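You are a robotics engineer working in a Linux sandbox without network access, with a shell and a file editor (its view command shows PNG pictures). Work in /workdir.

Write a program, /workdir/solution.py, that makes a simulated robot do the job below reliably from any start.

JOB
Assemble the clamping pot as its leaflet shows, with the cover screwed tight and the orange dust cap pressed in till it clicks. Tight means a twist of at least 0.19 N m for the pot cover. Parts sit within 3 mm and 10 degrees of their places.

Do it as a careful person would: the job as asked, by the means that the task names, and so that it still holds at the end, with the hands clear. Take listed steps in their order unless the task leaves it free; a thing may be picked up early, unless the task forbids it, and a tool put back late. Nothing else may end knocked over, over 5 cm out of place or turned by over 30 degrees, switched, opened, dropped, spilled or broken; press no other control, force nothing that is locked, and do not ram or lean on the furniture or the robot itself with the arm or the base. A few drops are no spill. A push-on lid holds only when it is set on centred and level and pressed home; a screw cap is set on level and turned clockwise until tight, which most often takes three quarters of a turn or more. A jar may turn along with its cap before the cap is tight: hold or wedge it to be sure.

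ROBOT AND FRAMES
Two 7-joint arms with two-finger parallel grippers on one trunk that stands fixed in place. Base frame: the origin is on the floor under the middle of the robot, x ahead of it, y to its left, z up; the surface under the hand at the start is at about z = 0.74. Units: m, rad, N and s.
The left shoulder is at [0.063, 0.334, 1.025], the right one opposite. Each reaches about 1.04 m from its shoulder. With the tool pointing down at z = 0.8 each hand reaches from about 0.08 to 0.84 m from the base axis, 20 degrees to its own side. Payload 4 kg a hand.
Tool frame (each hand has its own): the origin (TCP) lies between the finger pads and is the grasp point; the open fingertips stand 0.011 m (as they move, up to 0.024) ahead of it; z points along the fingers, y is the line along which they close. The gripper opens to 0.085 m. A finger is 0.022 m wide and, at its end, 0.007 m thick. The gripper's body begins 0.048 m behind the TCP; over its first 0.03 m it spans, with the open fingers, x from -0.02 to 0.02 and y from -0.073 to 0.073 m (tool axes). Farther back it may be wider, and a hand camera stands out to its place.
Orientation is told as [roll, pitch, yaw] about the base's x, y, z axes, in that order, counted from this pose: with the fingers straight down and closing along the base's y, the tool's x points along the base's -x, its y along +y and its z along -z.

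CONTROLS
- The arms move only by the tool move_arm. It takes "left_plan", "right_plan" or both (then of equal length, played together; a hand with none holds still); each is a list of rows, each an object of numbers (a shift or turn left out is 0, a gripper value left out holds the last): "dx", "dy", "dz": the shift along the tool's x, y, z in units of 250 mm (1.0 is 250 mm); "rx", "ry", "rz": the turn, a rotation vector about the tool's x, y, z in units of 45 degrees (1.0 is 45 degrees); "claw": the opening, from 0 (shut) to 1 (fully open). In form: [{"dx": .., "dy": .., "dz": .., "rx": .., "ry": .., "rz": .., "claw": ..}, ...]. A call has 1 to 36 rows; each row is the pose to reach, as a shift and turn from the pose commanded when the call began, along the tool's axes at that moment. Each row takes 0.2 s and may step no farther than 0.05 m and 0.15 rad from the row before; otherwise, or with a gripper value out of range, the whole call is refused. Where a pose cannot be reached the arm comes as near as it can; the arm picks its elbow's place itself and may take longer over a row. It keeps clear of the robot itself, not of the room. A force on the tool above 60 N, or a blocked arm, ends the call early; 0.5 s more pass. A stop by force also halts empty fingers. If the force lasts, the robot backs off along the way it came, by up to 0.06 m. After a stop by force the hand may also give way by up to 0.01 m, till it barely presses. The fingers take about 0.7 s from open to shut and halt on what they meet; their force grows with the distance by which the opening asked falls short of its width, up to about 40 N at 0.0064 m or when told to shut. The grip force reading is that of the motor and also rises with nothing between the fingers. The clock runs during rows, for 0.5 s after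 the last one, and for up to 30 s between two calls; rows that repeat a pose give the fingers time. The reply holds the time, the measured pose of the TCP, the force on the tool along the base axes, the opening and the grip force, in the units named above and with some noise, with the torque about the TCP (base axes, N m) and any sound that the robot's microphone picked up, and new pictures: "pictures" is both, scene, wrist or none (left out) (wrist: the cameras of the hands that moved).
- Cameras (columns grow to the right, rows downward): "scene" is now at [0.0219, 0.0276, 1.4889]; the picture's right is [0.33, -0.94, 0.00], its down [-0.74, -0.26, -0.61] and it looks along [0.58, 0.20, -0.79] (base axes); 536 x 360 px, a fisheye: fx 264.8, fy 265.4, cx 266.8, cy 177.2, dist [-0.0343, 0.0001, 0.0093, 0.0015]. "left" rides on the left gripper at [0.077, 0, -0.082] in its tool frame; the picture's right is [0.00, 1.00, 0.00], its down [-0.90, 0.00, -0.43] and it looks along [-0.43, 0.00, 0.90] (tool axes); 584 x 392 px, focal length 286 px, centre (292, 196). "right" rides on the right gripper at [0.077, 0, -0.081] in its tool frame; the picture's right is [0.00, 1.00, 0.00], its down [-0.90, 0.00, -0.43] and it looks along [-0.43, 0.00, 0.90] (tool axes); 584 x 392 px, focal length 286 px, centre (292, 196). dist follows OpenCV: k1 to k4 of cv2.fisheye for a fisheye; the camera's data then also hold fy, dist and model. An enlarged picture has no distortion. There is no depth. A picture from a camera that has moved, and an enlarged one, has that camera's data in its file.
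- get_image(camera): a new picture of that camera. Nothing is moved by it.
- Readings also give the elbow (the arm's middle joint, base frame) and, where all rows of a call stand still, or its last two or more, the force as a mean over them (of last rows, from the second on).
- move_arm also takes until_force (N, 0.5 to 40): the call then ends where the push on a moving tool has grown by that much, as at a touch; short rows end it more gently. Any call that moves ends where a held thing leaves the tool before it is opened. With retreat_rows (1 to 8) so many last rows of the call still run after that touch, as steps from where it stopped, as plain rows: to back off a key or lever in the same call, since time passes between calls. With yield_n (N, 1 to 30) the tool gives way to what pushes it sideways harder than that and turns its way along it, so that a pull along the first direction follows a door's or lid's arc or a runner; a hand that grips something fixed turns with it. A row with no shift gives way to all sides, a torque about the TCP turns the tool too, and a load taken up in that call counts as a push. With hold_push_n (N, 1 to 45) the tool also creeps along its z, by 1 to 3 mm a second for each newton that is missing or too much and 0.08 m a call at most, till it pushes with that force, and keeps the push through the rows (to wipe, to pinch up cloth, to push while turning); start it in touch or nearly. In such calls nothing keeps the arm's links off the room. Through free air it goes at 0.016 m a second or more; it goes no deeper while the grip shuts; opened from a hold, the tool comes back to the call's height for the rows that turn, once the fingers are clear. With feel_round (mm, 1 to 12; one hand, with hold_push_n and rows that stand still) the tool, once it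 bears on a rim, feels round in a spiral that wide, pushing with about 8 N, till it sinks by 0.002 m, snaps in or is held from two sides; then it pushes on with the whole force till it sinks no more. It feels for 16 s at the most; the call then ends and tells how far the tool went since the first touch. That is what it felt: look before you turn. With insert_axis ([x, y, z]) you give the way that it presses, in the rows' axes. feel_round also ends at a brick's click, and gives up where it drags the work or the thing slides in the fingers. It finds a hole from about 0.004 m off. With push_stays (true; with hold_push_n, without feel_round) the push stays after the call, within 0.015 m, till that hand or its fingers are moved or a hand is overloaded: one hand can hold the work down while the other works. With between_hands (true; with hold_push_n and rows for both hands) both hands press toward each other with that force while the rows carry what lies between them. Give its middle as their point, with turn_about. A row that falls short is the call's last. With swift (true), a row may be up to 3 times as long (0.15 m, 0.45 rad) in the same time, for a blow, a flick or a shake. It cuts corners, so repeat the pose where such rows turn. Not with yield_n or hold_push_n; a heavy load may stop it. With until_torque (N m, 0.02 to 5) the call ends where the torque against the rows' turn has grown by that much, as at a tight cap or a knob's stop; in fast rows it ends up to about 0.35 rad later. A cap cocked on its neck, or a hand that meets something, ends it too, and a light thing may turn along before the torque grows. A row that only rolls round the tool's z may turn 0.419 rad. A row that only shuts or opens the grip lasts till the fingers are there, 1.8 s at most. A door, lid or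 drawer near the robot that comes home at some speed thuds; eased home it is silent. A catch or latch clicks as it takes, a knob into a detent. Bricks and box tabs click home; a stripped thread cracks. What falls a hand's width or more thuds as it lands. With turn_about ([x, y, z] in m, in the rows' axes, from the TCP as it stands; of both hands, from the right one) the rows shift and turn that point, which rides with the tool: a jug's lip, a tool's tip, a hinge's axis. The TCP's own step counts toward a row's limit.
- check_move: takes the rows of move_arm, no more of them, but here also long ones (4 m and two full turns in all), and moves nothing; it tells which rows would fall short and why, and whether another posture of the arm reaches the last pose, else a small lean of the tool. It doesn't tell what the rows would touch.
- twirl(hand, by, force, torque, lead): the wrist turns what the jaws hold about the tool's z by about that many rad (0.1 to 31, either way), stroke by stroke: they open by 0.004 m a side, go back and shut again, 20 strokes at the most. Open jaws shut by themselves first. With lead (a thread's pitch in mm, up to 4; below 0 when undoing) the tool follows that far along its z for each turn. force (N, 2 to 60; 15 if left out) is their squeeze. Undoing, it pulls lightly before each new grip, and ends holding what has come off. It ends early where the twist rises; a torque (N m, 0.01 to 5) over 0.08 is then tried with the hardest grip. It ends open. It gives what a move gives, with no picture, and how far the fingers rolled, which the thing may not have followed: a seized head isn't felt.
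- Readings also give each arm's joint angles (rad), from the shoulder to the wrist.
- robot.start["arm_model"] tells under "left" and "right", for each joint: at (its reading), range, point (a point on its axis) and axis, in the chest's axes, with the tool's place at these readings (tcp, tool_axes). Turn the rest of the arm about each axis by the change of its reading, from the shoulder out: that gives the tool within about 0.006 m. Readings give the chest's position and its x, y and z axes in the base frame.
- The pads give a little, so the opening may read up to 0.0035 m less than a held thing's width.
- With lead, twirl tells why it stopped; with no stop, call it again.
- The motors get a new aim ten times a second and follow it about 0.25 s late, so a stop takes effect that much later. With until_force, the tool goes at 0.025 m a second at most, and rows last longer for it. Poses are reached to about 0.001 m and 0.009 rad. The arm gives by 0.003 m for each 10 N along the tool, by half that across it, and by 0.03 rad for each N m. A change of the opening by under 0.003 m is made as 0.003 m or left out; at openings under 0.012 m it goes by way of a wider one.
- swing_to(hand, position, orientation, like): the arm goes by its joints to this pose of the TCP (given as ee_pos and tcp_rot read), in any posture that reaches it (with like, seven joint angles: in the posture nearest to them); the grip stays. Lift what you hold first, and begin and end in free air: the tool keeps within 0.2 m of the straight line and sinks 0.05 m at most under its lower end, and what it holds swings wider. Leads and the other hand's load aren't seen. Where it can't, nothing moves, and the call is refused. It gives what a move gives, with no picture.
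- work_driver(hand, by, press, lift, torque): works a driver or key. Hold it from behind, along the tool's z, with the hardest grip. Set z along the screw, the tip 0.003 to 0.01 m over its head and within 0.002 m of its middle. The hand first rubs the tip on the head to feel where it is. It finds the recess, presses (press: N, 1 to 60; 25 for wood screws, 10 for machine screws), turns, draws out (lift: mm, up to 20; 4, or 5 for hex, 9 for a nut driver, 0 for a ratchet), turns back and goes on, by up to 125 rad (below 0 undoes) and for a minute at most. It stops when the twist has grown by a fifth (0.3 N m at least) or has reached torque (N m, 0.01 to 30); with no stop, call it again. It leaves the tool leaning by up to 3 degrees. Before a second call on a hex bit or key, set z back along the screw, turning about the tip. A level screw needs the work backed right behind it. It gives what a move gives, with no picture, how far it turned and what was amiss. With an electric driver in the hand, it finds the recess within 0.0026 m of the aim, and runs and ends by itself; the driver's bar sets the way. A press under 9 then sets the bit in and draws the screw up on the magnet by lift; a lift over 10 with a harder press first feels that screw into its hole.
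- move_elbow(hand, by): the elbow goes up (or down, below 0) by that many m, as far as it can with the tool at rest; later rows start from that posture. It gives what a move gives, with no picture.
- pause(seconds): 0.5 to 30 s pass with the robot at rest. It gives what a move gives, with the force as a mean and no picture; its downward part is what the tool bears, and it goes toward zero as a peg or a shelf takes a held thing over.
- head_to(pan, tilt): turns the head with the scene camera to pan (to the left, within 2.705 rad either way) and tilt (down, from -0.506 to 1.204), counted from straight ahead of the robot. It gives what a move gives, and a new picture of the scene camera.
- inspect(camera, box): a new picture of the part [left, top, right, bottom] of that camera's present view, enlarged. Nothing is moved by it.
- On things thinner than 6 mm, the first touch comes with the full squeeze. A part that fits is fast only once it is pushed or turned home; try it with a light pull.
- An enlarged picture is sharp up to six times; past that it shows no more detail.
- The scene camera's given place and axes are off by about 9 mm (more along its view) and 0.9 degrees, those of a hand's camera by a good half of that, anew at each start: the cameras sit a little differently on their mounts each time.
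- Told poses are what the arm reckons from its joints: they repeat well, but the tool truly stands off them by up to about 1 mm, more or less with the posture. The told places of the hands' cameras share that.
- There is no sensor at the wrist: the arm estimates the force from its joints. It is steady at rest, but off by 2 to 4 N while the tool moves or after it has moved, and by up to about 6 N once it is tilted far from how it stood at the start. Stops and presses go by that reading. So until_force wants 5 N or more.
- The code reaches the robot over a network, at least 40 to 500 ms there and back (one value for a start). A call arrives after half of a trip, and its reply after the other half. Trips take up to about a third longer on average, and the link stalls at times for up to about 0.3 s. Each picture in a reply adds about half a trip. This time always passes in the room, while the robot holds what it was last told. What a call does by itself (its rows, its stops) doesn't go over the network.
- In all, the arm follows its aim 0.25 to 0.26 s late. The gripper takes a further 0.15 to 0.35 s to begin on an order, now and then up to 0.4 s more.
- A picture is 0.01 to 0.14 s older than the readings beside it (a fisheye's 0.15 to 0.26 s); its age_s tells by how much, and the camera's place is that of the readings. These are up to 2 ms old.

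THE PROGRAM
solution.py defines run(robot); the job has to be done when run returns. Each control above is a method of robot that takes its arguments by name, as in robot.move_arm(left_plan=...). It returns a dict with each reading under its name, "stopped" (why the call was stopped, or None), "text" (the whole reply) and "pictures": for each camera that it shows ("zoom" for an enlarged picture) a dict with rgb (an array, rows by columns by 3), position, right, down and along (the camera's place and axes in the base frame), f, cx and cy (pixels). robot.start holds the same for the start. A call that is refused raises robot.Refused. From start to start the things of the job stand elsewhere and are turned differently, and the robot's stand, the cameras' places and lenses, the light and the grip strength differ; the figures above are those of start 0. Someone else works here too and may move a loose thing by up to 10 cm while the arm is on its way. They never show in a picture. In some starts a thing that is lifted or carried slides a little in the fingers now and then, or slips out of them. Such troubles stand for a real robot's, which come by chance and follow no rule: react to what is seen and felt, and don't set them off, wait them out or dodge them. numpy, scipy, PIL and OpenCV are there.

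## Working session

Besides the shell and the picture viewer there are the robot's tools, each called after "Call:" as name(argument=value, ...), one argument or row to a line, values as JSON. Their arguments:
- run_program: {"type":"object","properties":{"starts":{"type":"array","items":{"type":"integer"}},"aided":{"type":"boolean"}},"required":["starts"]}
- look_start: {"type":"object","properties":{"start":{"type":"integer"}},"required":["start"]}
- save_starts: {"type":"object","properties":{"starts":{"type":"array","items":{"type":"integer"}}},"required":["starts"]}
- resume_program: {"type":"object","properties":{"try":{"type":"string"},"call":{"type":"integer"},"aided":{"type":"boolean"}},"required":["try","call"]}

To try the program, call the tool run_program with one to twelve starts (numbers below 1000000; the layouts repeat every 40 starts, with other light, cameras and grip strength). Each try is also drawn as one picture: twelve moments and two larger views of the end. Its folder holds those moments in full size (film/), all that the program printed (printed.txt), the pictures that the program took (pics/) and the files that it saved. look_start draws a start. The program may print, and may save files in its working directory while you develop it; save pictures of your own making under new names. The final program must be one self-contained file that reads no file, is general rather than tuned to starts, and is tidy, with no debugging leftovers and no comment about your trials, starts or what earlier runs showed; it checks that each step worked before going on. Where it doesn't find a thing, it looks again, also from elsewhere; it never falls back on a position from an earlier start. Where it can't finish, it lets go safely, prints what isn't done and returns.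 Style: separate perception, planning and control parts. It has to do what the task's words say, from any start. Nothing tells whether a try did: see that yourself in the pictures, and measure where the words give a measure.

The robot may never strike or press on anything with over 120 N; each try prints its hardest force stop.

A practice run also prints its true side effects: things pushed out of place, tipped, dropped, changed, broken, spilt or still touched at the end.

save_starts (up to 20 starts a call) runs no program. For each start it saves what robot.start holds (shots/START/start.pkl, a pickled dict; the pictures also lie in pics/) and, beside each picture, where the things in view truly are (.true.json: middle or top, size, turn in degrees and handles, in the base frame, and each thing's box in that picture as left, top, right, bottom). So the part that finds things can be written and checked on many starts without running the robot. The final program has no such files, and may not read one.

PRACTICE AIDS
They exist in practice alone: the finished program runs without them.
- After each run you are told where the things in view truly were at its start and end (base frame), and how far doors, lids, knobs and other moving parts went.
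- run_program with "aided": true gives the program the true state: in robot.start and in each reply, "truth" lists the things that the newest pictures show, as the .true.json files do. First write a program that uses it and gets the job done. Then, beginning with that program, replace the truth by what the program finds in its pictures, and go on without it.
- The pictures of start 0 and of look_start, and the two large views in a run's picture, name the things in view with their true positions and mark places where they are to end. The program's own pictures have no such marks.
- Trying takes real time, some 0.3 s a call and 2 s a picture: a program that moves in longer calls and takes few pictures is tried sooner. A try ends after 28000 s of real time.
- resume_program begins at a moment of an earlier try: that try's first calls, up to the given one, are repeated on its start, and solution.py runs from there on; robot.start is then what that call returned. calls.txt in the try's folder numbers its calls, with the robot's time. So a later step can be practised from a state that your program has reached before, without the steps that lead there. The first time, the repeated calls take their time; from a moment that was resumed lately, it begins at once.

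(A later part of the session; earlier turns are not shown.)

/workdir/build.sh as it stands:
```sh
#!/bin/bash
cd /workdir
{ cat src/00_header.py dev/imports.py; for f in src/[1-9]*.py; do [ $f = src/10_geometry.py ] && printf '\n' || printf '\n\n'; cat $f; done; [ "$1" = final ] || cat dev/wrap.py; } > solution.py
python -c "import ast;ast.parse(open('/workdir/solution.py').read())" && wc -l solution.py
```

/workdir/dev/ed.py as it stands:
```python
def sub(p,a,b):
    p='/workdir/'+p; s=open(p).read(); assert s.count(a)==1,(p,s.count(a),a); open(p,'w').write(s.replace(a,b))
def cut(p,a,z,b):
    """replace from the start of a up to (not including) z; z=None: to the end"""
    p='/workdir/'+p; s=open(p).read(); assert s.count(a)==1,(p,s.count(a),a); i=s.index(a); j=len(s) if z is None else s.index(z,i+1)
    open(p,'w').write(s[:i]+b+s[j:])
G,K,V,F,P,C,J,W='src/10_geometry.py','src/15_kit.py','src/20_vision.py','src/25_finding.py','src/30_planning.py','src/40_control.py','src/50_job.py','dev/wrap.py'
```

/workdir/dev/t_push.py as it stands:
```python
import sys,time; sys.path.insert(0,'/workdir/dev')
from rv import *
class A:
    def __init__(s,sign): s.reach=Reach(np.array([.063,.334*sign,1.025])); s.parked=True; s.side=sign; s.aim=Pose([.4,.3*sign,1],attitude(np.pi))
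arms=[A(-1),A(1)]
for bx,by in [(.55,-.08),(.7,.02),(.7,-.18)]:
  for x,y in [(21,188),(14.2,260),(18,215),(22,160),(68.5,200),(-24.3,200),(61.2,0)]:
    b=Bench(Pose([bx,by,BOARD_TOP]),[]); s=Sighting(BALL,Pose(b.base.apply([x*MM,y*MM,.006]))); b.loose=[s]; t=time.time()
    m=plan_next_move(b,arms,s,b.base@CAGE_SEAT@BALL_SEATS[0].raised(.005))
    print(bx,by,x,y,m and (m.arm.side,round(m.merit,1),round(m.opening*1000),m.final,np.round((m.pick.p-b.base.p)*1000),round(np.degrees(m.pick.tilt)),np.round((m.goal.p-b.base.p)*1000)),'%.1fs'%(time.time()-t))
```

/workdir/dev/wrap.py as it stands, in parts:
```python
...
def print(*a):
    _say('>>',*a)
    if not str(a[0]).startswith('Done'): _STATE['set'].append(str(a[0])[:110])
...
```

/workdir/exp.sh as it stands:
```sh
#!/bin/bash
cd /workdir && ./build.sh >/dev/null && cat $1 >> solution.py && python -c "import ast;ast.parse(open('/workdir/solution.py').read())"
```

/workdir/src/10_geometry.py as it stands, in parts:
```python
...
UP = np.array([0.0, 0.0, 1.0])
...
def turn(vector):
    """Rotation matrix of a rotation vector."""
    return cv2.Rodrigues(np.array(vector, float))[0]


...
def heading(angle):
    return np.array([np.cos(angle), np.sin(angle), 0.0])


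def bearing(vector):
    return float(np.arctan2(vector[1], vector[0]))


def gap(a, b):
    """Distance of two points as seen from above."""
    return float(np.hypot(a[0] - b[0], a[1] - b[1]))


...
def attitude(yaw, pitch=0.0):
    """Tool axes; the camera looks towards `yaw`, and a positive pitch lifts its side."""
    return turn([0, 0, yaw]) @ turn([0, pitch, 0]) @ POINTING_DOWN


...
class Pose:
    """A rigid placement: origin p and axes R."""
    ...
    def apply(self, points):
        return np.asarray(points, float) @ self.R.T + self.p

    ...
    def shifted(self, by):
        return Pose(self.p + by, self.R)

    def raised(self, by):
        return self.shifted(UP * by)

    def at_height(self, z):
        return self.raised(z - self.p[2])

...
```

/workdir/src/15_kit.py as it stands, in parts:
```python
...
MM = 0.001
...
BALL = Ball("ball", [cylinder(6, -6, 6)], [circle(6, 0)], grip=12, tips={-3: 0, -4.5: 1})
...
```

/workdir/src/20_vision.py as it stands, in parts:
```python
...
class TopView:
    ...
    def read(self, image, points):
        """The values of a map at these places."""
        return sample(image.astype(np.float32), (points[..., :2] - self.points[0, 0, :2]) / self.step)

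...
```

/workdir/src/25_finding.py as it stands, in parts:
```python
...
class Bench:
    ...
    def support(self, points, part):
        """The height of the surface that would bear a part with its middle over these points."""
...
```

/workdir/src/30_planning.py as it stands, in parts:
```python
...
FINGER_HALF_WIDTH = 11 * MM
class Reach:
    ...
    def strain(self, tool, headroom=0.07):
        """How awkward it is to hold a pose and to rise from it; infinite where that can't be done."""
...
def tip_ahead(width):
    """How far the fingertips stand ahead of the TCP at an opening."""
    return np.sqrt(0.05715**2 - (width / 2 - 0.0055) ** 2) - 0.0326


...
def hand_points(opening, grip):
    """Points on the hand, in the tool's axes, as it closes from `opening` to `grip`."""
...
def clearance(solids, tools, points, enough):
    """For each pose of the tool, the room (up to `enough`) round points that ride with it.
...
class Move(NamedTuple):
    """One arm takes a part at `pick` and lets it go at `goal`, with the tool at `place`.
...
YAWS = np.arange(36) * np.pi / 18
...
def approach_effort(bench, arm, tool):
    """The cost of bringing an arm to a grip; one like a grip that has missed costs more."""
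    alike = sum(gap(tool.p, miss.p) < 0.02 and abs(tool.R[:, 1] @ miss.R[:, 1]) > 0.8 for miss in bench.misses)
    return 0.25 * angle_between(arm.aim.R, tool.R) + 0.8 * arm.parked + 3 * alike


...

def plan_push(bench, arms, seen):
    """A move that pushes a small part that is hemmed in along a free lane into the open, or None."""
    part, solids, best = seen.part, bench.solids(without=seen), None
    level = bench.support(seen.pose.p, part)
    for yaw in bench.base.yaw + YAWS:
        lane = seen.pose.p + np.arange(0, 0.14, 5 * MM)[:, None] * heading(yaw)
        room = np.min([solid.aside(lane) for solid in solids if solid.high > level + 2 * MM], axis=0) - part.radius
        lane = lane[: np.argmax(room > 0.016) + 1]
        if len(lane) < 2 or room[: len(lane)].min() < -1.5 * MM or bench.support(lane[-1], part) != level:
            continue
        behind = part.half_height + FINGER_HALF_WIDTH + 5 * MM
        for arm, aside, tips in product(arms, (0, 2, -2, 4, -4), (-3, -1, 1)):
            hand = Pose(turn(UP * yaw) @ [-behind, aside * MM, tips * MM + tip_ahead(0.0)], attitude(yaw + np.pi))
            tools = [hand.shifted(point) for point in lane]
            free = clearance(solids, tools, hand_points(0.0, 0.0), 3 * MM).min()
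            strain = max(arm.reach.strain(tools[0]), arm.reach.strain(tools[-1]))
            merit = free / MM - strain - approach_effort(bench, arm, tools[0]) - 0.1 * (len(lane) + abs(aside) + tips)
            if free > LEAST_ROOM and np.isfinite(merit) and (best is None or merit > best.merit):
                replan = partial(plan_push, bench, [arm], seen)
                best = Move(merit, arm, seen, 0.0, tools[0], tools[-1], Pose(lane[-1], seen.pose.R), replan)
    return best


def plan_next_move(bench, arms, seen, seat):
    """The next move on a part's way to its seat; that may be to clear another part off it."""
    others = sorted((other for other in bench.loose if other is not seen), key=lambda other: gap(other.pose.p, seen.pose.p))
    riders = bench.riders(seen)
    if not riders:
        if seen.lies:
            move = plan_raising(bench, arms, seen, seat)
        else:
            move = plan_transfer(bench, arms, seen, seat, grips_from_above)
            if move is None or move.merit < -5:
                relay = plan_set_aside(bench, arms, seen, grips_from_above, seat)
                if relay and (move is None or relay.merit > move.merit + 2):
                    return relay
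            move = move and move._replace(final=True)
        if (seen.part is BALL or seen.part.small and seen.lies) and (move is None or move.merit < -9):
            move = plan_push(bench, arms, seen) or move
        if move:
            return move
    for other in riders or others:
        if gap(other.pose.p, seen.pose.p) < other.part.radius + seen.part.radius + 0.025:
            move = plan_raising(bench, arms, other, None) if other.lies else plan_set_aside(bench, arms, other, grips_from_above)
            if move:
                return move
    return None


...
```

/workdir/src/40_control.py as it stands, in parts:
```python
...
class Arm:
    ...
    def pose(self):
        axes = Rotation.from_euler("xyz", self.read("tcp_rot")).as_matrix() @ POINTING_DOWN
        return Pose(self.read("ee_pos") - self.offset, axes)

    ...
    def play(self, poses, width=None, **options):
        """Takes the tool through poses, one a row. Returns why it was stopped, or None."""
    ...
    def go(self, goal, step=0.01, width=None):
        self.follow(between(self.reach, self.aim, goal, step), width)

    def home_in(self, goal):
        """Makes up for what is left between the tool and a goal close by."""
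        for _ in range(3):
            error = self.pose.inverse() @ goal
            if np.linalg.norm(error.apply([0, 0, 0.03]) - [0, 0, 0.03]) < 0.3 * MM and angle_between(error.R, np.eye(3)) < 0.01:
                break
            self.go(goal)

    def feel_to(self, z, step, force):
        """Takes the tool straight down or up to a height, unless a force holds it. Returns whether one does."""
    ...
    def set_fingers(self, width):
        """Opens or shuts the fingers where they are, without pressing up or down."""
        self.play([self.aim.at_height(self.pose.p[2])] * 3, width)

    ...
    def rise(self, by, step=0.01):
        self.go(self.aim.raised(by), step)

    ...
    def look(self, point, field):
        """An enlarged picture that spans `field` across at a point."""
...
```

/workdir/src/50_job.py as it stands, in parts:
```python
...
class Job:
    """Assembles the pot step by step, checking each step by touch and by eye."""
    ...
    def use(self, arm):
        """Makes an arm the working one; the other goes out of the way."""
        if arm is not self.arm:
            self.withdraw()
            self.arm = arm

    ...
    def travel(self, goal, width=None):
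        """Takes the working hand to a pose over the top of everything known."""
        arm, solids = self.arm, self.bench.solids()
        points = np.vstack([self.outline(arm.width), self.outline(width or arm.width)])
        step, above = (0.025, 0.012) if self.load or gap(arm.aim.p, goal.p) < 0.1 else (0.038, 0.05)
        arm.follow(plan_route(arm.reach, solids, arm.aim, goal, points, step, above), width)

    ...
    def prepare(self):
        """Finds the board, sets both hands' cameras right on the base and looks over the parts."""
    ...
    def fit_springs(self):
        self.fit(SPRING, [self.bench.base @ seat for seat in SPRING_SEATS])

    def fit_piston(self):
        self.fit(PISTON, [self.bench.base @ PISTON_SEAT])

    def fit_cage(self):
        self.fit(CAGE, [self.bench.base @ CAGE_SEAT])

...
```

```bash
cd /workdir && for d in runs/0{11,15,16,19,20,21,35,36,37,38,39,40,41}_start5; do echo "== $d"; head -c 750 $d/printed.txt; echo; done | cut -c1-400
```

```text
== runs/011_start5
SHORT left [-1.12078785e-02 -1.20047266e-02 -1.00000000e-04] [3.061, -0.934, 1.566, 1.445, 0.942, 1.648, -0.845]
SHORT left [-0.16381115  0.02812967 -0.04336122] [3.06, -0.941, 1.569, 1.435, 0.946, 1.642, -0.833]
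SHORT left [ 0.06936939  0.13989003 -0.13727048] [3.061, -0.935, 1.59, 1.426, 0.941, 1.63, -0.789]
SHORT left [-0.15840601  0.02545033 -0.13627048] [3.063, -0.939, 1.593, 1.422, 0.942, 1.63, -0.785]
SHORT left [ 0.02178543 -0.14617328 -0.13157048] [3.063, -0.904, 1.667, 1.422, 0.904, 1.571, -0.812]
SHORT left [ 0.00837038 -0.00550516  0.0022483 ] [3.06, -1.236, 1.574, 1.449, 1.333, 1.597, -1.482]
SHORT left [-0.04676417 -0.00466727 -0.04324667] [3.061, -1.262, 1.585, 1.408, 1.339, 1.59, -1.44]

== runs/015_start5
Setback: the part slipped out of the fingers; Setback: the fingers closed to 22 mm on the ball; Setback: the fingers closed to 22 mm on the ball; Setback: the fingers closed to 22 mm on the ball; Setback: the fingers closed to 22 mm on the ball; Setback: the fingers closed to 22 mm on the ball; Setback: the fingers closed to 22 mm on the ball; Not done: put the three balls into the cage; screw the

== runs/016_start5
start z 792.7 w 22.4 [0.0, 0.4, -1.8] 0.1 
touch z 783.9 w 18.4 [-1.1, 1.1, 0.2] 0.0 eft hand): the force on the tool changed by as muc
push z 783.8 w 18.4 [-1.1, 1.1, 1.6] 0.1 
shut z 783.9 w 9.6 [-0.9, 0.3, 1.5] 1.3 
lift z 796.5 w 8.8 [-0.9, 0.1, -0.1] 0.2 
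touch z 783.8 w 17.6 [-1.6, -0.3, -0.4] 0.0 eft hand): the force on the tool changed by as muc
push z 783.7 w 17.6 [-2.9, 0.2, 3.6] 0.0 
shut z 784.0 w 12.5 [0.4, -0.7, 3.5] 0.2 
lift z 794.7 w 9.9 [-0.6, -0.3, -0.1] 0.1 
touch z 783.8 w 17.9 [-0.9, 0.9, 0.8] 0.1 eft hand): the force on the tool changed by as muc
push z 783.7 w 17.9 [-4.0, 2.1, 9.0] 0.0 
shut z 786.4 w 0.0 [-1.2, -0.6, 10.7] 14.1 
lift z 788.1 w 0.0 [-1.3, -2.1, -0.2] 19.2 eft hand): the held thing left the tool; the 
== runs/019_start5
p0 h-1.0 w9.6/6N -> 9.6/5N | CRASH ^^^^^^^^^^^^^^^^^^^^^^^^^^^^^^^^^^^^^^^^^^^^^^^^^^^^^^^^^^^^^^^
  File "solution.py", line 1279, in follow
    stopped = self.play(poses + poses[-1:] * 2, width)
  File "solution.py", line 1274, in play
    raise Setback(f"the {self.side} arm fell short")
<run_path>.Setback: the left arm fell short


== runs/020_start5

p0 touch -0.9 | h-1.6 w12.0/18N -> 12.0/18N | h0.2 w0.0/2N -> 0.0/1N | h5.5 w8.0/4N -> 8.0/5N | h5.4 w8.0/5N -> 7.7/4N | 
p30 touch 11.4 | h-0.9 w6.4/0N -> 6.4/0N | h-0.3 w7.2/0N -> 7.2/0N | h0.8 w6.4/0N -> 6.4/0N | h3.0 w6.4/0N -> 6.4/0N | CRASH ^^^^^^^^^^^^^^^^^^^^^^^^^^^^^^^^^^^^^^^^^^^^^^^^^^^^^^^^^^^^^^^
  File "solution.py", line 1279, in follow
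    stopped = self.play(poses + poses[-1:] * 2, width)
  File "solution.py", line 1274, in play
    raise Setback(f"the {self.side} arm fell short")
<run_path>.Setback: the left arm fell short


== runs/021_start5
side4 [-3.2 -8.9] [2. 2.] 758/31/-12 |  [-5.1 -8.2] [-0.  1.] 758/34/-23 |  [-5.9 -5.3] [-0.  0.] 758/34/-23 |  [-5.6 -3.6] [-0. -1.] 758/34/-23 |  [-6.4 -1.4] [-0. -3.] 758/34/-23 | 
side6 [-5.2 -8.9] [2. 2.] 758/34/-24 |  [-6.1 -8.1] [1. 0.] 758/48/-26 |  [-7.9 -6.2] [ 1. -1.] 758/51/-28 |  [-8.  -3.7] [-0. -1.] 758/51/-28 |  [-9.1 -1.9] [-0. -2.] 758/51/-28 | 
side10 [-6.2 -9. ] [4. 3.] 758/52/-28 |  [-6.7 -8.2] [3. 2.] 758/57/-31 |  [-9.3 -6.1] [3. 1.] 758/75/-33 |  [-11.5  -5.1] [-0.  0.] 758/73/-28 |  [-12.7  -2.6] [-1. -1.] 758/74/-29 | 

== runs/035_start5
touch -0.6 #43 ball[-0.8, 0.9, -2.0] w17.6 g1 tipz0.0 F[-1, -1, 0]
w10 #49 ball[0.2, 0.9, -2.0] w17.6 g0 tipz0.0 F[-1, -1, 0]
  shut #51 ball[0.2, 0.9, -2.0] w9.6 g0 tipz0.2 F[0, -1, 0]
  up #53 ball[0.2, 0.9, -2.0] w9.1 g0 tipz1.3 F[0, -1, 0]
  up #55 ball[0.2, 0.9, -2.0] w9.1 g0 tipz4.9 F[0, -2, 0]
w8 #65 ball[0.2, 0.9, -2.0] w18.4 g0 tipz0.1 F[0, -1, 0]
  shut #67 ball[0.2, 0.9, -2.0] w9.1 g1 tipz0.4 F[0, -2, 1]
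  up #69 ball[0.2, 0.9, -2.0] w8.8 g0 tipz1.8 F[-1, -2, -1]
  up #71 ball[0.2, 0.9, -2.0] w8.8 g0 tipz4.5 F[0, -2, 0]
t2 #79 ball[0.2, 0.9, -2.0] w17.9 g0 tipz0.0 F[0, 0, -1]
    the jaws are shut, and hold nothing
  shut #81 ball[0.2, -0.1, -2.0] w0.0 g20 tipz3.3 F[-1, 0, 1]
  up #83 ball[0.2, -0.1, -2.0] w0.0 g19 tipz4.9 F[0, -
== runs/036_start5

w 0 d 2 touch -0.5 b-1,-2/31 e-8.7,0.0 F1,2| b1,-2/37 e-3.3,0.2 F-1,-2| b1,-2/43 e-2.6,1.3 F-1,-1| b1,-2/50 e-0.9,4.1 F-0,-0| b1,-2/50 e0.1,7.0 F-1,-1| b1,-2/50 e3.4,8.9 F1,-1| b1,-2/50 e7.4,9.1 F0,0| b1,-2/50 e11.7,8.5 F0,-1| b1,-2/50 e11.6,28.4 F1,-1|

w 0 d 4 touch -0.6 b1,-2/50 e-9.0,0.0 F-0,-0| b1,-2/53 e-2.9,0.4 F-4,-0| b1,-1/57 e-2.6,1.5 F-3,-0| b1,-2/75 e1.0,3.7 F0,1| b1,-2/75 e2.1,6.2 F0,-1| b1,-2/75 e4.9,7.9 F0,-0| b1,-2/75 e7.0,8.0 F0,-1| b1,-2/75 e10.4,7.1 F0,-1| b1,-2/75 e10.5,27.5 F-0,-0|

w 0.03 d 2 touch -0.7 b1,-2/75 e-9.7,0.0 F-0,6| b1,-2/76 e-3.5,0.4 F-2,0| b1,-1/83 e-2.9,2.0 F-2,-0| b1,-2/98 e-1.2,3.7 F-0,-0| b1,-2/98 e0.9,7.2 F-1,-1| b1,-2/98 e4.3,9.2 F-0,-1| b1,-2/98 e7.6,9.2 F0,0| b1,-2/98 e12.0,8.3 F-0,-2| b1,-2/98 
== runs/037_start5
0 0 0 touch -0.74 1.0 | 0 15 0 touch -0.72 -0.0 | 0 35 0 touch -0.71 0.0 | 0 -35 0 touch 1.15 3.0 | 0 0 15 touch -1.54 0.0 | 0 0 35 touch -2.40 -0.0 | 0 0 -35 touch -2.02 -0.0 | 0 25 25 touch -2.04 0.0 | 0 0 0 touch -0.70 -0.0 | 0.012 0 0 touch -0.47 -0.0 | 0.04 0 0 touch -0.63 -1.0 | 
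over -1.5 -> -1.0 z -5.0 | over -0.5 -> -0.7 z -4.4 | over 0.5 -> -0.4 z -4.7 | over 1.5 -> 0.1 z -2.1 | over 2.5 -> 2.1 z -0.8 | over 3.5 -> 2.3 z -1.3 | over 5.0 -> 4.0 z -1.1 | clean

== runs/038_start5

w 0 d 3 40 0 touch -0.6 b1,-2/31 e-10.7,0.0 F-1,1| b1,-2/30 e-6.3,-0.0 F-6,5| b1,-2/30 e-6.3,-0.0 F-7,3| b1,-2/30 e-6.2,0.1 F-7,2| b1,-2/37 e-4.7,1.9 F-6,2| b1,-2/41 e-1.6,3.6 F-3,4| b1,-2/42 e0.7,4.7 F0,0| b1,-2/42 e1.7,6.2 F0,0| b1,-2/42 e4.1,7.1 F-1,-1| b1,-2/42 e7.4,8.1 F-2,-1| b1,-2/42 e9.5,7.0 F-1,1| b1,-2/42 e9.8,27.4 F-0,0|

w 0 d 3 40 12 touch -0.2 b1,-2/42 e-10.7,0.0 F-1,1| b1,-2/43 e-6.8,-0.9 F-7,2| b1,-2/44 e-6.7,-0.9 F-8,1| b1,-2/52 e-6.0,0.3 F-7,0| b1,-2/64 e-4.8,1.4 F-5,0| b1,-2/77 e-3.3,2.7 F-4,0| b1,-2/85 e0.4,3.9 F0,-2| b1,-2/85 e2.5,5.3 F-2,-2| b1,-2/85 e4.7,6.7 F-0,-2| b1,-2/85 e6.8,7.4 F-2,-2| b1,-2/85 e9.3,7.4 F-1,-2| b1,-2/85 e9.8,27.2 F0,-1|

w 0.03 d 3 40 0 touch -0.2 b1,-2/85 e-10.7,-0.1 F-0,0| b1,-2/87 e-6.2,-0.4
== runs/039_start5

w 0 d 3 30 15 touch -0.3 b1,-2/31 e-10.3,-0.0 F-0,1| b1,-2/31 e-6.1,-0.9 F-6,3| b1,-2/31 e-6.1,-0.2 F-6,1| b1,-1/31 e-5.3,1.3 F-6,0| b1,-1/32 e-5.0,2.2 F-6,0| b0,-2/38 e-0.3,3.9 F-1,1| b0,-2/39 e0.7,5.9 F1,-1| b0,-2/39 e2.5,8.0 F-1,-1| b0,-2/39 e5.8,9.2 F-2,-2| b0,-2/39 e9.6,8.0 F-0,-1| b0,-2/39 e9.7,28.2 F-2,-1|

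w 0 d 3 22 15 touch -0.4 b0,-2/39 e-10.4,0.0 F-1,0| b1,-2/44 e-5.6,-0.9 F-5,2| b1,-2/46 e-5.5,-0.5 F-6,-0| b1,-1/53 e-5.3,0.8 F-6,1| b1,-2/75 e-3.2,2.6 F-3,1| b1,-2/87 e-0.6,3.7 F-0,-1| b1,-2/85 e0.5,6.3 F0,-1| b1,-2/85 e2.8,7.2 F-0,-2| b1,-2/85 e6.0,8.4 F-2,-2| b1,-2/85 e9.4,8.4 F-1,-0| b1,-2/85 e9.7,28.2 F1,-0|

w 0 d 3 15 20 touch -0.2 b1,-2/85 e-10.7,0.0 F0,0| b1,-2/86 e-5.8,-0.6 F-5,3| b1,-2/87 e-5.3,-0.7 F-5,-1| b1,-2/90 e-
== runs/040_start5
1.6 3 30 15 1 [-6.4 -1. ] b[0.0, 1.0, -2.0]/49
1.6 3 30 15 3 [-6.4 -1.1] b[0.0, -0.0, -2.0]/78
1.6 5 30 15 2 [-6.5 -0.8] b[0.0, 1.0, -2.0]/107
1.6 1.8 30 15 2 [-6.4 -0.8] b[0.0, -0.0, -2.0]/157
1.6 3 33 20 2 [-6.6 -1.1] b[0.0, 1.0, -2.0]/150
1.6 3 27 20 2 [-6.1 -0.9] b[0.0, 1.0, -2.0]/108
1.6 7 27 20 2 [-6.  -0.9] b[0.0, -0.0, -2.0]/76
1.6 3 30 20 6 [-6.  -1.1] b[0.0, 1.0, -2.0]/37
3.1 3 30 20 2 [-5.9 -1. ] b[0.0, -0.0, -2.0]/82
3.6 3 30 20 2 [-5.4 -1.4] b[-1.0, -0.0, -2.0]/132
2.7 3 30 -20 2 [-6.2 -0.8] b[-1.0, -0.0, -2.0]/145
2.3 3 30 20 2 [-6.4 -0.5] b[0.0, 1.0, -2.0]/102
clean

== runs/041_start5

p0 touch -0.9 | h-0.7>-0.6 w11.5 -> 11.5 | h0.7>5.3 w0.0 -> 0.0 | h0.4>5.4 w0.0 -> 0.0 | h1.7>5.1 w0.0 -> 0.0 | h1.7>5.2 w0.0 -> 0.0 | h2.1>5.3 w0.0 -> 0.0 | h2.7>5.5 w0.0 -> 0.0 | CRASH p[2],.7*MM,6); arm.play([arm.aim]*2)
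                                                                                                       ~~~~~~~~^^^^^^^^^^^^^
  File "solution.py", line 1449, in play
    raise Cramped(f"the {self.side} arm fell short")
<run_path>.Cramped: the left arm fell short
```

```bash
cd /workdir && cat > dev/e12.py <<'EOF'

def _run(robot):
    job=Job(robot); job.prepare()
    B=_STATE['B']; off=np.r_[(B-job.bench.base.p)[:2],0]
    seen=min((s for s in job.bench.loose if s.part is BALL),key=lambda s:gap(s.pose.p,[.592,.096]))
    holes=[job.bench.base.apply([.045,.145+.045*k,.012]) for k in range(4)]; hole=min(holes,key=lambda h:gap(h,seen.pose.p))
    solids=job.bench.solids(without=seen)
    def ball(arm):
        v=arm.look(hole,0.08); c=[t for t in v.rec['truth'] if t['name']=='steel ball']
        if not c: return None
        return np.round((min(c,key=lambda t:gap(t['centre'],hole))['centre']-off-hole)*1000,0).tolist()
    for pitch in PITCH:
        def T(yaw,s,z): # lowest corner z mm over the rack top, s mm beyond the ball
            return Pose(hole-heading(yaw)*s*MM+UP*z*MM,attitude(yaw,np.radians(pitch)))@Pose([11*MM,0,-tip_ahead(.011)])
        opts=[(a.reach.strain(T(y,4,0)),float(clearance(solids,[T(y,4,3)],hand_points(.02,.011),.006)[0]),a.side,y) for a in job.arms for y in YAWS]
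        opts=sorted((o for o in opts if np.isfinite(o[0]) and o[1]>.003),key=lambda o:o[0]-o[1]*300)
        if not opts: _b.print('p',pitch,'none'); continue
        _,_,side,yaw=opts[0]; arm=[a for a in job.arms if a.side==side][0]; job.use(arm)
        _b.print('\np',pitch,side,round(np.degrees(yaw)),np.round(opts[0][:2],3))
        try:
          for s,w,press in TRIALS:
            job.travel(T(yaw,s,30),.02); arm.go(T(yaw,s,8)); arm.home_in(T(yaw,s,8)); arm.feel_to(T(yaw,s,-5).p[2],.7*MM,6)
            z=lambda:(arm.pose.p[2]-T(yaw,s,0).p[2])*1000
            z0=z(); arm.play([arm.aim.at_height(arm.pose.p[2]-press*MM)]*3); z1=z(); f1=arm.read('ft_force')[2]
            try:
                arm.play([arm.aim]*2,w*MM); w1=arm.width; z2=z(); g=arm.read('grip_force')
                arm.play([arm.aim.raised(k*.002) for k in (1,2,3,4,4,4)])
            except Setback as e: _b.print(str(e)[:20],end=' ')
            b=ball(arm)
            _b.print('s%.0f w%.1f pr%.1f: touch %.1f %.1f F%.0f shut w%.1f z%.1f g%.0f -> w%.1f z%.1f'%(s,w,press,z0,z1,f1,w1*1000,z2,g,arm.width*1000,z()),b)
            if b and b[2]>1: arm.go(T(yaw,s,z1+.5),.002)
            arm.set_fingers(.02); arm.rise(.015)
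        except Setback as e: _b.print('SET',e); arm.rise(.04)
PITCH=(76,68,55)
TRIALS=[(4,9.5,0),(4,8.5,0),(4,0,0),(3,9,1),(5.5,9,1)]
EOF
./exp.sh dev/e12.py && echo ok
```

```text
ok
```

Call:
run_program(
  starts=[5],
  aided=true,
)

```text
start 5: the program ran to its end; ended at 411 s after 221 calls; force stops 0; side effects: none; picture: runs/050_start5/film.png
truly, at the start (base frame, m): die spring middle [0.71, 0.141, 0.759], turned -52.0 degrees; die spring middle [0.605, 0.046, 0.759], turned -162.0 degrees; die spring middle [0.453, 0.234, 0.759], turned -136.0 degrees; die spring middle [0.681, 0.228, 0.759], turned -12.0 degrees; pot piston middle [0.518, 0.242, 0.756], turned 111.0 degrees; ball cage middle [0.492, 0.093, 0.753], turned 120.0 degrees; steel ball middle [0.666, 0.284, 0.754], turned -82.0 degrees; steel ball middle [0.644, 0.116, 0.758], turned -12.0 degrees; steel ball middle [0.592, 0.096, 0.754], turned -111.0 degrees; pot cover middle [0.619, -0.309, 0.783], turned 115.0 degrees; dust cap middle [0.548, -0.189, 0.761], turned -108.0 degrees; clamping pot base middle [0.6, -0.03, 0.772], turned -90.0 degrees; pot kit board middle [0.57, -0.03, 0.75], turned -90.0 degrees; sliding jaw middle [0.66, 0.478, 0.751], turned 92.0 degrees
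truly, at the end (base frame, m): die spring middle [0.71, 0.141, 0.759], turned -52.0 degrees; die spring middle [0.605, 0.046, 0.759], turned -162.0 degrees; die spring middle [0.453, 0.234, 0.759], turned -136.0 degrees; die spring middle [0.681, 0.228, 0.759], turned -12.0 degrees; pot piston middle [0.518, 0.242, 0.756], turned 111.0 degrees; ball cage middle [0.492, 0.093, 0.753], turned 120.0 degrees; steel ball middle [0.666, 0.284, 0.754], turned -83.0 degrees; steel ball middle [0.645, 0.114, 0.758], turned -10.0 degrees; steel ball middle [0.592, 0.096, 0.754], turned -111.0 degrees; pot cover middle [0.619, -0.309, 0.783], turned 115.0 degrees; dust cap middle [0.548, -0.189, 0.761], turned -108.0 degrees; clamping pot base middle [0.6, -0.03, 0.772], turned -90.0 degrees; pot kit board middle [0.57, -0.03, 0.75], turned -90.0 degrees; towel middle [0.846, 0.195, 0.759], its own corners [[0.829, 0.186, 0.741], [0.787, 0.111, 0.752], [0.896, 0.11, 0.741], [0.931, 0.313, 0.741]], 25% lying open; leaflet middle [0.868, -0.147, 0.873], turned -91.0 degrees; clamping knob middle [0.747, 0.458, 0.758], turned -90.0 degrees

p 76 right 160 [1.347 0.003]
s4 w9.5 pr0.0: touch 1.2 1.7 F4 shut w9.9 z2.1 g0 -> w9.9 z9.8 [-1.0, 1.0, -2.0]
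s4 w8.5 pr0.0: touch 1.7 2.1 F7 shut w8.3 z2.1 g0 -> w8.3 z9.8 [-1.0, 1.0, -2.0]
the part slipped out s4 w0.0 pr0.0: touch 1.7 2.1 F4 shut w0.0 z2.9 g14 -> w0.0 z8.5 [-1.0, -0.0, -2.0]
s3 w9.0 pr1.0: touch 1.1 1.3 F5 shut w9.9 z1.8 g0 -> w9.9 z7.7 [-1.0, -0.0, -2.0]
s6 w9.0 pr1.0: touch 1.7 1.7 F6 shut w9.9 z1.6 g0 -> w9.9 z8.4 [-1.0, -0.0, -2.0]

p 68 right 150 [1.1   0.003]
s4 w9.5 pr0.0: touch -0.4 -0.3 F3 shut w9.9 z-0.2 g1 -> w9.6 z8.3 [0.0, 1.0, -2.0]
s4 w8.5 pr0.0: touch -0.5 -0.1 F2 shut w9.6 z-0.2 g0 -> w8.0 z7.1 [1.0, -0.0, -2.0]
the part slipped out s4 w0.0 pr0.0: touch -0.5 -0.3 F4 shut w0.0 z1.8 g14 -> w0.0 z7.2 [-1.0, -0.0, -2.0]
s3 w9.0 pr1.0: touch -0.2 -0.2 F4 shut w0.0 z1.9 g1 -> w8.0 z6.5 [-1.0, -0.0, -2.0]
s6 w9.0 pr1.0: touch -0.5 -0.4 F5 shut w9.1 z-0.4 g3 -> w8.0 z7.1 [-1.0, -0.0, -2.0]

p 55 left 250 [0.83  0.004]
s4 w9.5 pr0.0: touch -0.9 -0.8 F-0 shut w9.9 z-0.8 g0 -> w9.9 z7.2 [-1.0, -0.0, -2.0]
s4 w8.5 pr0.0: touch -0.9 -1.1 F0 shut w8.0 z-0.6 g0 -> w7.7 z7.0 [-1.0, -0.0, -2.0]
the part slipped out s4 w0.0 pr0.0: touch -0.8 -0.8 F0 shut w0.0 z-0.3 g14 -> w0.0 z4.8 [0.0, -1.0, -2.0]
s3 w9.0 pr1.0: touch -1.2 -1.2 F2 shut w0.3 z-0.1 g1 -> w9.1 z5.8 [0.0, -1.0, -2.0]
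s6 w9.0 pr1.0: touch -0.9 -0.9 F2 shut w8.3 z-0.9 g0 -> w8.3 z5.6 [0.0, -1.0, -2.0]
clean
```

```bash
cd /workdir && python - <<'EOF'
s=open('dev/e12.py').read()
s=s.replace("job.prepare()\n","job.prepare(); job.fit_springs(); job.fit_piston(); job.fit_cage()\n")
s=s.replace("float(clearance(solids,[T(y,4,3)],hand_points(.02,.011),.006)[0])","float(clearance(solids,[T(y,4,0)],HP,.012)[0])")
s=s.replace("    for pitch in PITCH:","    HP=hand_points(.02,.011); HP=HP[HP[:,2]<-.005]\n    for pitch in PITCH:")
s=s.replace("if np.isfinite(o[0]) and o[1]>.003","if np.isfinite(o[0]) and o[1]>.001")
s=s.replace("o[0]-o[1]*300","o[0]-o[1]*1000")
s=s.replace("PITCH=(76,68,55)","PITCH=(75,78,80)").replace("TRIALS=[(4,9.5,0),(4,8.5,0),(4,0,0),(3,9,1),(5.5,9,1)]","TRIALS=[(4,9.3,0),(4,8.3,0),(3,8.8,0),(5,8.8,0.5),(4,7,1.5)]")
open('dev/e12.py','w').write(s)
EOF
./exp.sh dev/e12.py && echo ok
```

```text
ok
```

Call:
run_program(
  starts=[5],
  aided=true,
)

```text
start 5: the program ran to its end; ended at 660 s after 387 calls; force stops 0; side effects: none; picture: runs/051_start5/film.png
truly, at the start (base frame, m): die spring middle [0.71, 0.141, 0.759], turned -52.0 degrees; die spring middle [0.605, 0.046, 0.759], turned -162.0 degrees; die spring middle [0.453, 0.234, 0.759], turned -136.0 degrees; die spring middle [0.681, 0.228, 0.759], turned -12.0 degrees; pot piston middle [0.518, 0.242, 0.756], turned 111.0 degrees; ball cage middle [0.492, 0.093, 0.753], turned 120.0 degrees; steel ball middle [0.666, 0.284, 0.754], turned -82.0 degrees; steel ball middle [0.644, 0.116, 0.758], turned -12.0 degrees; steel ball middle [0.592, 0.096, 0.754], turned -111.0 degrees; pot cover middle [0.619, -0.309, 0.783], turned 115.0 degrees; dust cap middle [0.548,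 -0.189, 0.761], turned -108.0 degrees; clamping pot base middle [0.6, -0.03, 0.772], turned -90.0 degrees; pot kit board middle [0.57, -0.03, 0.75], turned -90.0 degrees; sliding jaw middle [0.66, 0.478, 0.751], turned 92.0 degrees
truly, at the end (base frame, m): die spring middle [0.585, -0.015, 0.772], turned -72.0 degrees; die spring middle [0.615, -0.015, 0.772], turned -124.0 degrees; die spring middle [0.616, -0.045, 0.772], turned -167.0 degrees; die spring middle [0.585, -0.045, 0.772], turned 48.0 degrees; pot piston middle [0.6, -0.03, 0.791], turned 110.0 degrees; ball cage middle [0.601, -0.03, 0.799], turned 150.0 degrees; steel ball middle [0.666, 0.284, 0.754], turned -83.0 degrees; steel ball middle [0.644, 0.116, 0.758], turned 6.0 degrees; steel ball middle [0.592, 0.096, 0.754], turned -111.0 degrees; pot cover middle [0.619, -0.309, 0.783], turned 115.0 degrees; dust cap middle [0.548, -0.189, 0.761], turned -108.0 degrees; clamping pot base middle [0.6, -0.03, 0.772], turned -90.0 degrees; pot kit board middle [0.57, -0.03, 0.75], turned -90.0 degrees; towel middle [0.846, 0.195, 0.759], its own corners [[0.829, 0.186, 0.741], [0.787, 0.111, 0.752], [0.896, 0.11, 0.741], [0.931, 0.313, 0.741]], 25% lying open; leaflet middle [0.868, -0.147, 0.873], turned -91.0 degrees; clamping knob middle [0.747, 0.458, 0.758], turned -90.0 degrees

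p 75 right 160 [1.332 0.008]
s4 w9.3 pr0.0: touch -0.2 0.4 F4 shut w9.6 z0.7 g1 -> w9.6 z8.0 [0.0, 1.0, -2.0]
s4 w8.3 pr0.0: touch -0.2 -0.1 F4 shut w9.6 z0.3 g1 -> w8.0 z7.7 [0.0, 1.0, -2.0]
s3 w8.8 pr0.0: touch -0.1 0.3 F2 shut w9.6 z0.5 g0 -> w9.1 z7.6 [-1.0, -0.0, -2.0]
s5 w8.8 pr0.5: touch 0.0 0.1 F5 shut w9.1 z0.3 g0 -> w8.8 z7.5 [0.0, 1.0, -2.0]
the part slipped out s4 w7.0 pr1.5: touch -0.1 0.0 F5 shut w0.0 z2.1 g1 -> w6.7 z6.1 [-1.0, -0.0, -2.0]

p 78 right 160 [1.389 0.007]
s4 w9.3 pr0.0: touch 6.3 6.4 F5 shut w8.8 z6.6 g0 -> w8.8 z13.8 [-1.0, -0.0, -2.0]
s4 w8.3 pr0.0: touch 5.5 5.6 F5 shut w7.7 z5.9 g0 -> w7.7 z13.5 [-1.0, -0.0, -2.0]
s3 w8.8 pr0.0: touch 5.7 6.2 F4 shut w9.6 z5.9 g0 -> w9.6 z14.2 [-1.0, -0.0, -2.0]
s5 w8.8 pr0.5: touch 5.6 5.6 F3 shut w9.1 z5.6 g0 -> w9.1 z12.4 [-1.0, -0.0, -2.0]
s4 w7.0 pr1.5: touch 5.5 5.5 F7 shut w6.4 z5.4 g0 -> w6.4 z11.9 [-1.0, -0.0, -2.0]

p 80 right 160 [1.433 0.002]
s4 w9.3 pr0.0: touch 8.2 8.3 F3 shut w9.1 z8.5 g0 -> w9.1 z16.0 [-1.0, -0.0, -2.0]
s4 w8.3 pr0.0: touch 8.2 8.3 F4 shut w8.3 z8.6 g0 -> w8.3 z15.5 [-1.0, -0.0, -2.0]
s3 w8.8 pr0.0: touch 8.2 8.2 F4 shut w8.8 z8.5 g0 -> w9.1 z15.8 [-1.0, -0.0, -2.0]
s5 w8.8 pr0.5: touch 8.2 8.6 F6 shut w8.0 z8.6 g0 -> w8.0 z15.2 [-1.0, 1.0, -2.0]
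s4 w7.0 pr1.5: touch 8.0 8.0 F8 shut w6.4 z8.0 g0 -> w6.4 z14.5 [-1.0, 1.0, -2.0]
clean
```

```bash
cd /workdir && cat > /tmp/e.py <<'EOF'
import sys; sys.path.insert(0,'/workdir/dev')
from ed import *
cut(P,'def plan_push(','def plan_next_move','''def lanes_into_the_open(bench, seen):
    """Straight lanes, as rows of points, along which a small part can roll to where it has room."""
    level = bench.support(seen.pose.p, seen.part)
    walls = [solid for solid in bench.solids(without=seen) if solid.high > level + 2 * MM]
    for yaw in bench.base.yaw + YAWS:
        lane = seen.pose.p + np.arange(0, 0.14, 5 * MM)[:, None] * heading(yaw)
        room = np.min([wall.aside(lane) for wall in walls], axis=0) - seen.part.radius
        end = np.argmax(room > 0.016)
        if end and room[:end].min() > -1.5 * MM and bench.support(lane[end], seen.part) == level:
            yield lane[: end + 1]


def plan_push(bench, arms, seen):
    """A move that pushes a small part that is hemmed in out into the open, or None."""
    solids, options = bench.solids(without=seen), []
    behind = seen.part.half_height + FINGER_HALF_WIDTH + 5 * MM
    for lane, arm, pitch in product(lanes_into_the_open(bench, seen), arms, (0, 0.25, -0.25)):
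        yaw = bearing(lane[-1] - lane[0])
        for aside, tips in product((0, 2, -2, 4, -4), (-3, -1, 1)):
            start = turn(UP * yaw) @ [-behind, aside * MM, tips * MM]
            hand = Pose(start, attitude(yaw + np.pi, pitch)) @ Pose(UP * -tip_ahead(0.0))
            first, last = hand.shifted(lane[0]), hand.shifted(lane[-1])
            cost = max(map(arm.reach.strain, (first, last))) + approach_effort(bench, arm, first)
            cost += 4 * abs(pitch) + 0.1 * (len(lane) + abs(aside) + tips)
            options.append((cost, arm, hand, lane))
    for cost, arm, hand, lane in sorted(options, key=lambda option: option[0]):
        tools = [hand.shifted(point) for point in lane]
        if np.isfinite(cost) and clearance(solids, tools, hand_points(0.0, 0.0), 3 * MM).min() > 1.5 * MM:
            replan = partial(plan_push, bench, [arm], seen)
            return Move(-cost, arm, seen, 0.0, tools[0], tools[-1], Pose(lane[-1], seen.pose.R), replan)
    return None


''')
EOF
python /tmp/e.py && ./build.sh && python dev/t_push.py | grep -v True; awk 'length>120 {print FILENAME":"FNR": "length}' src/*.py
```

```text
2097 solution.py
0.55 -0.08 21 188 None 7.7s
0.55 -0.08 14.2 260 (1, np.float64(-3.4), 0, False, array([ 18., 238.,  31.]), 0, array([ 14., 320.,   6.])) 6.5s
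0.55 -0.08 18 215 (1, np.float64(-3.8), 0, False, array([ 18., 237.,  31.]), 0, array([ 18., 105.,   6.])) 7.2s
0.55 -0.08 22 160 (1, np.float64(-3.1), 0, False, array([ 18., 182.,  31.]), 0, array([ 22., 100.,   6.])) 7.7s
0.7 0.02 21 188 None 6.6s
0.7 0.02 14.2 260 (1, np.float64(-3.3), 0, False, array([ 18., 238.,  31.]), 0, array([ 14., 320.,   6.])) 6.8s
0.7 0.02 18 215 (1, np.float64(-3.9), 0, False, array([ 18., 193.,  31.]), 0, array([ 18., 320.,   6.])) 6.6s
0.7 0.02 22 160 (1, np.float64(-3.5), 0, False, array([ 18., 182.,  31.]), 0, array([ 22., 100.,   6.])) 6.7s
0.7 0.02 -24.3 200 (1, np.float64(-3.1), 22, False, array([-32., 200.,  28.]), 0, array([-130.,   80.,    6.])) 1.9s
0.7 -0.18 21 188 None 6.2s
0.7 -0.18 14.2 260 None 7.0s
0.7 -0.18 18 215 None 6.4s
0.7 -0.18 22 160 None 6.5s
src/25_finding.py:202: 123
src/25_finding.py:336: 123
src/30_planning.py:248: 122
src/30_planning.py:328: 124
src/30_planning.py:346: 129
src/30_planning.py:407: 127
src/40_control.py:93: 128
src/40_control.py:117: 124
src/50_job.py:9: 122
src/50_job.py:318: 131
src/50_job.py:354: 166
```

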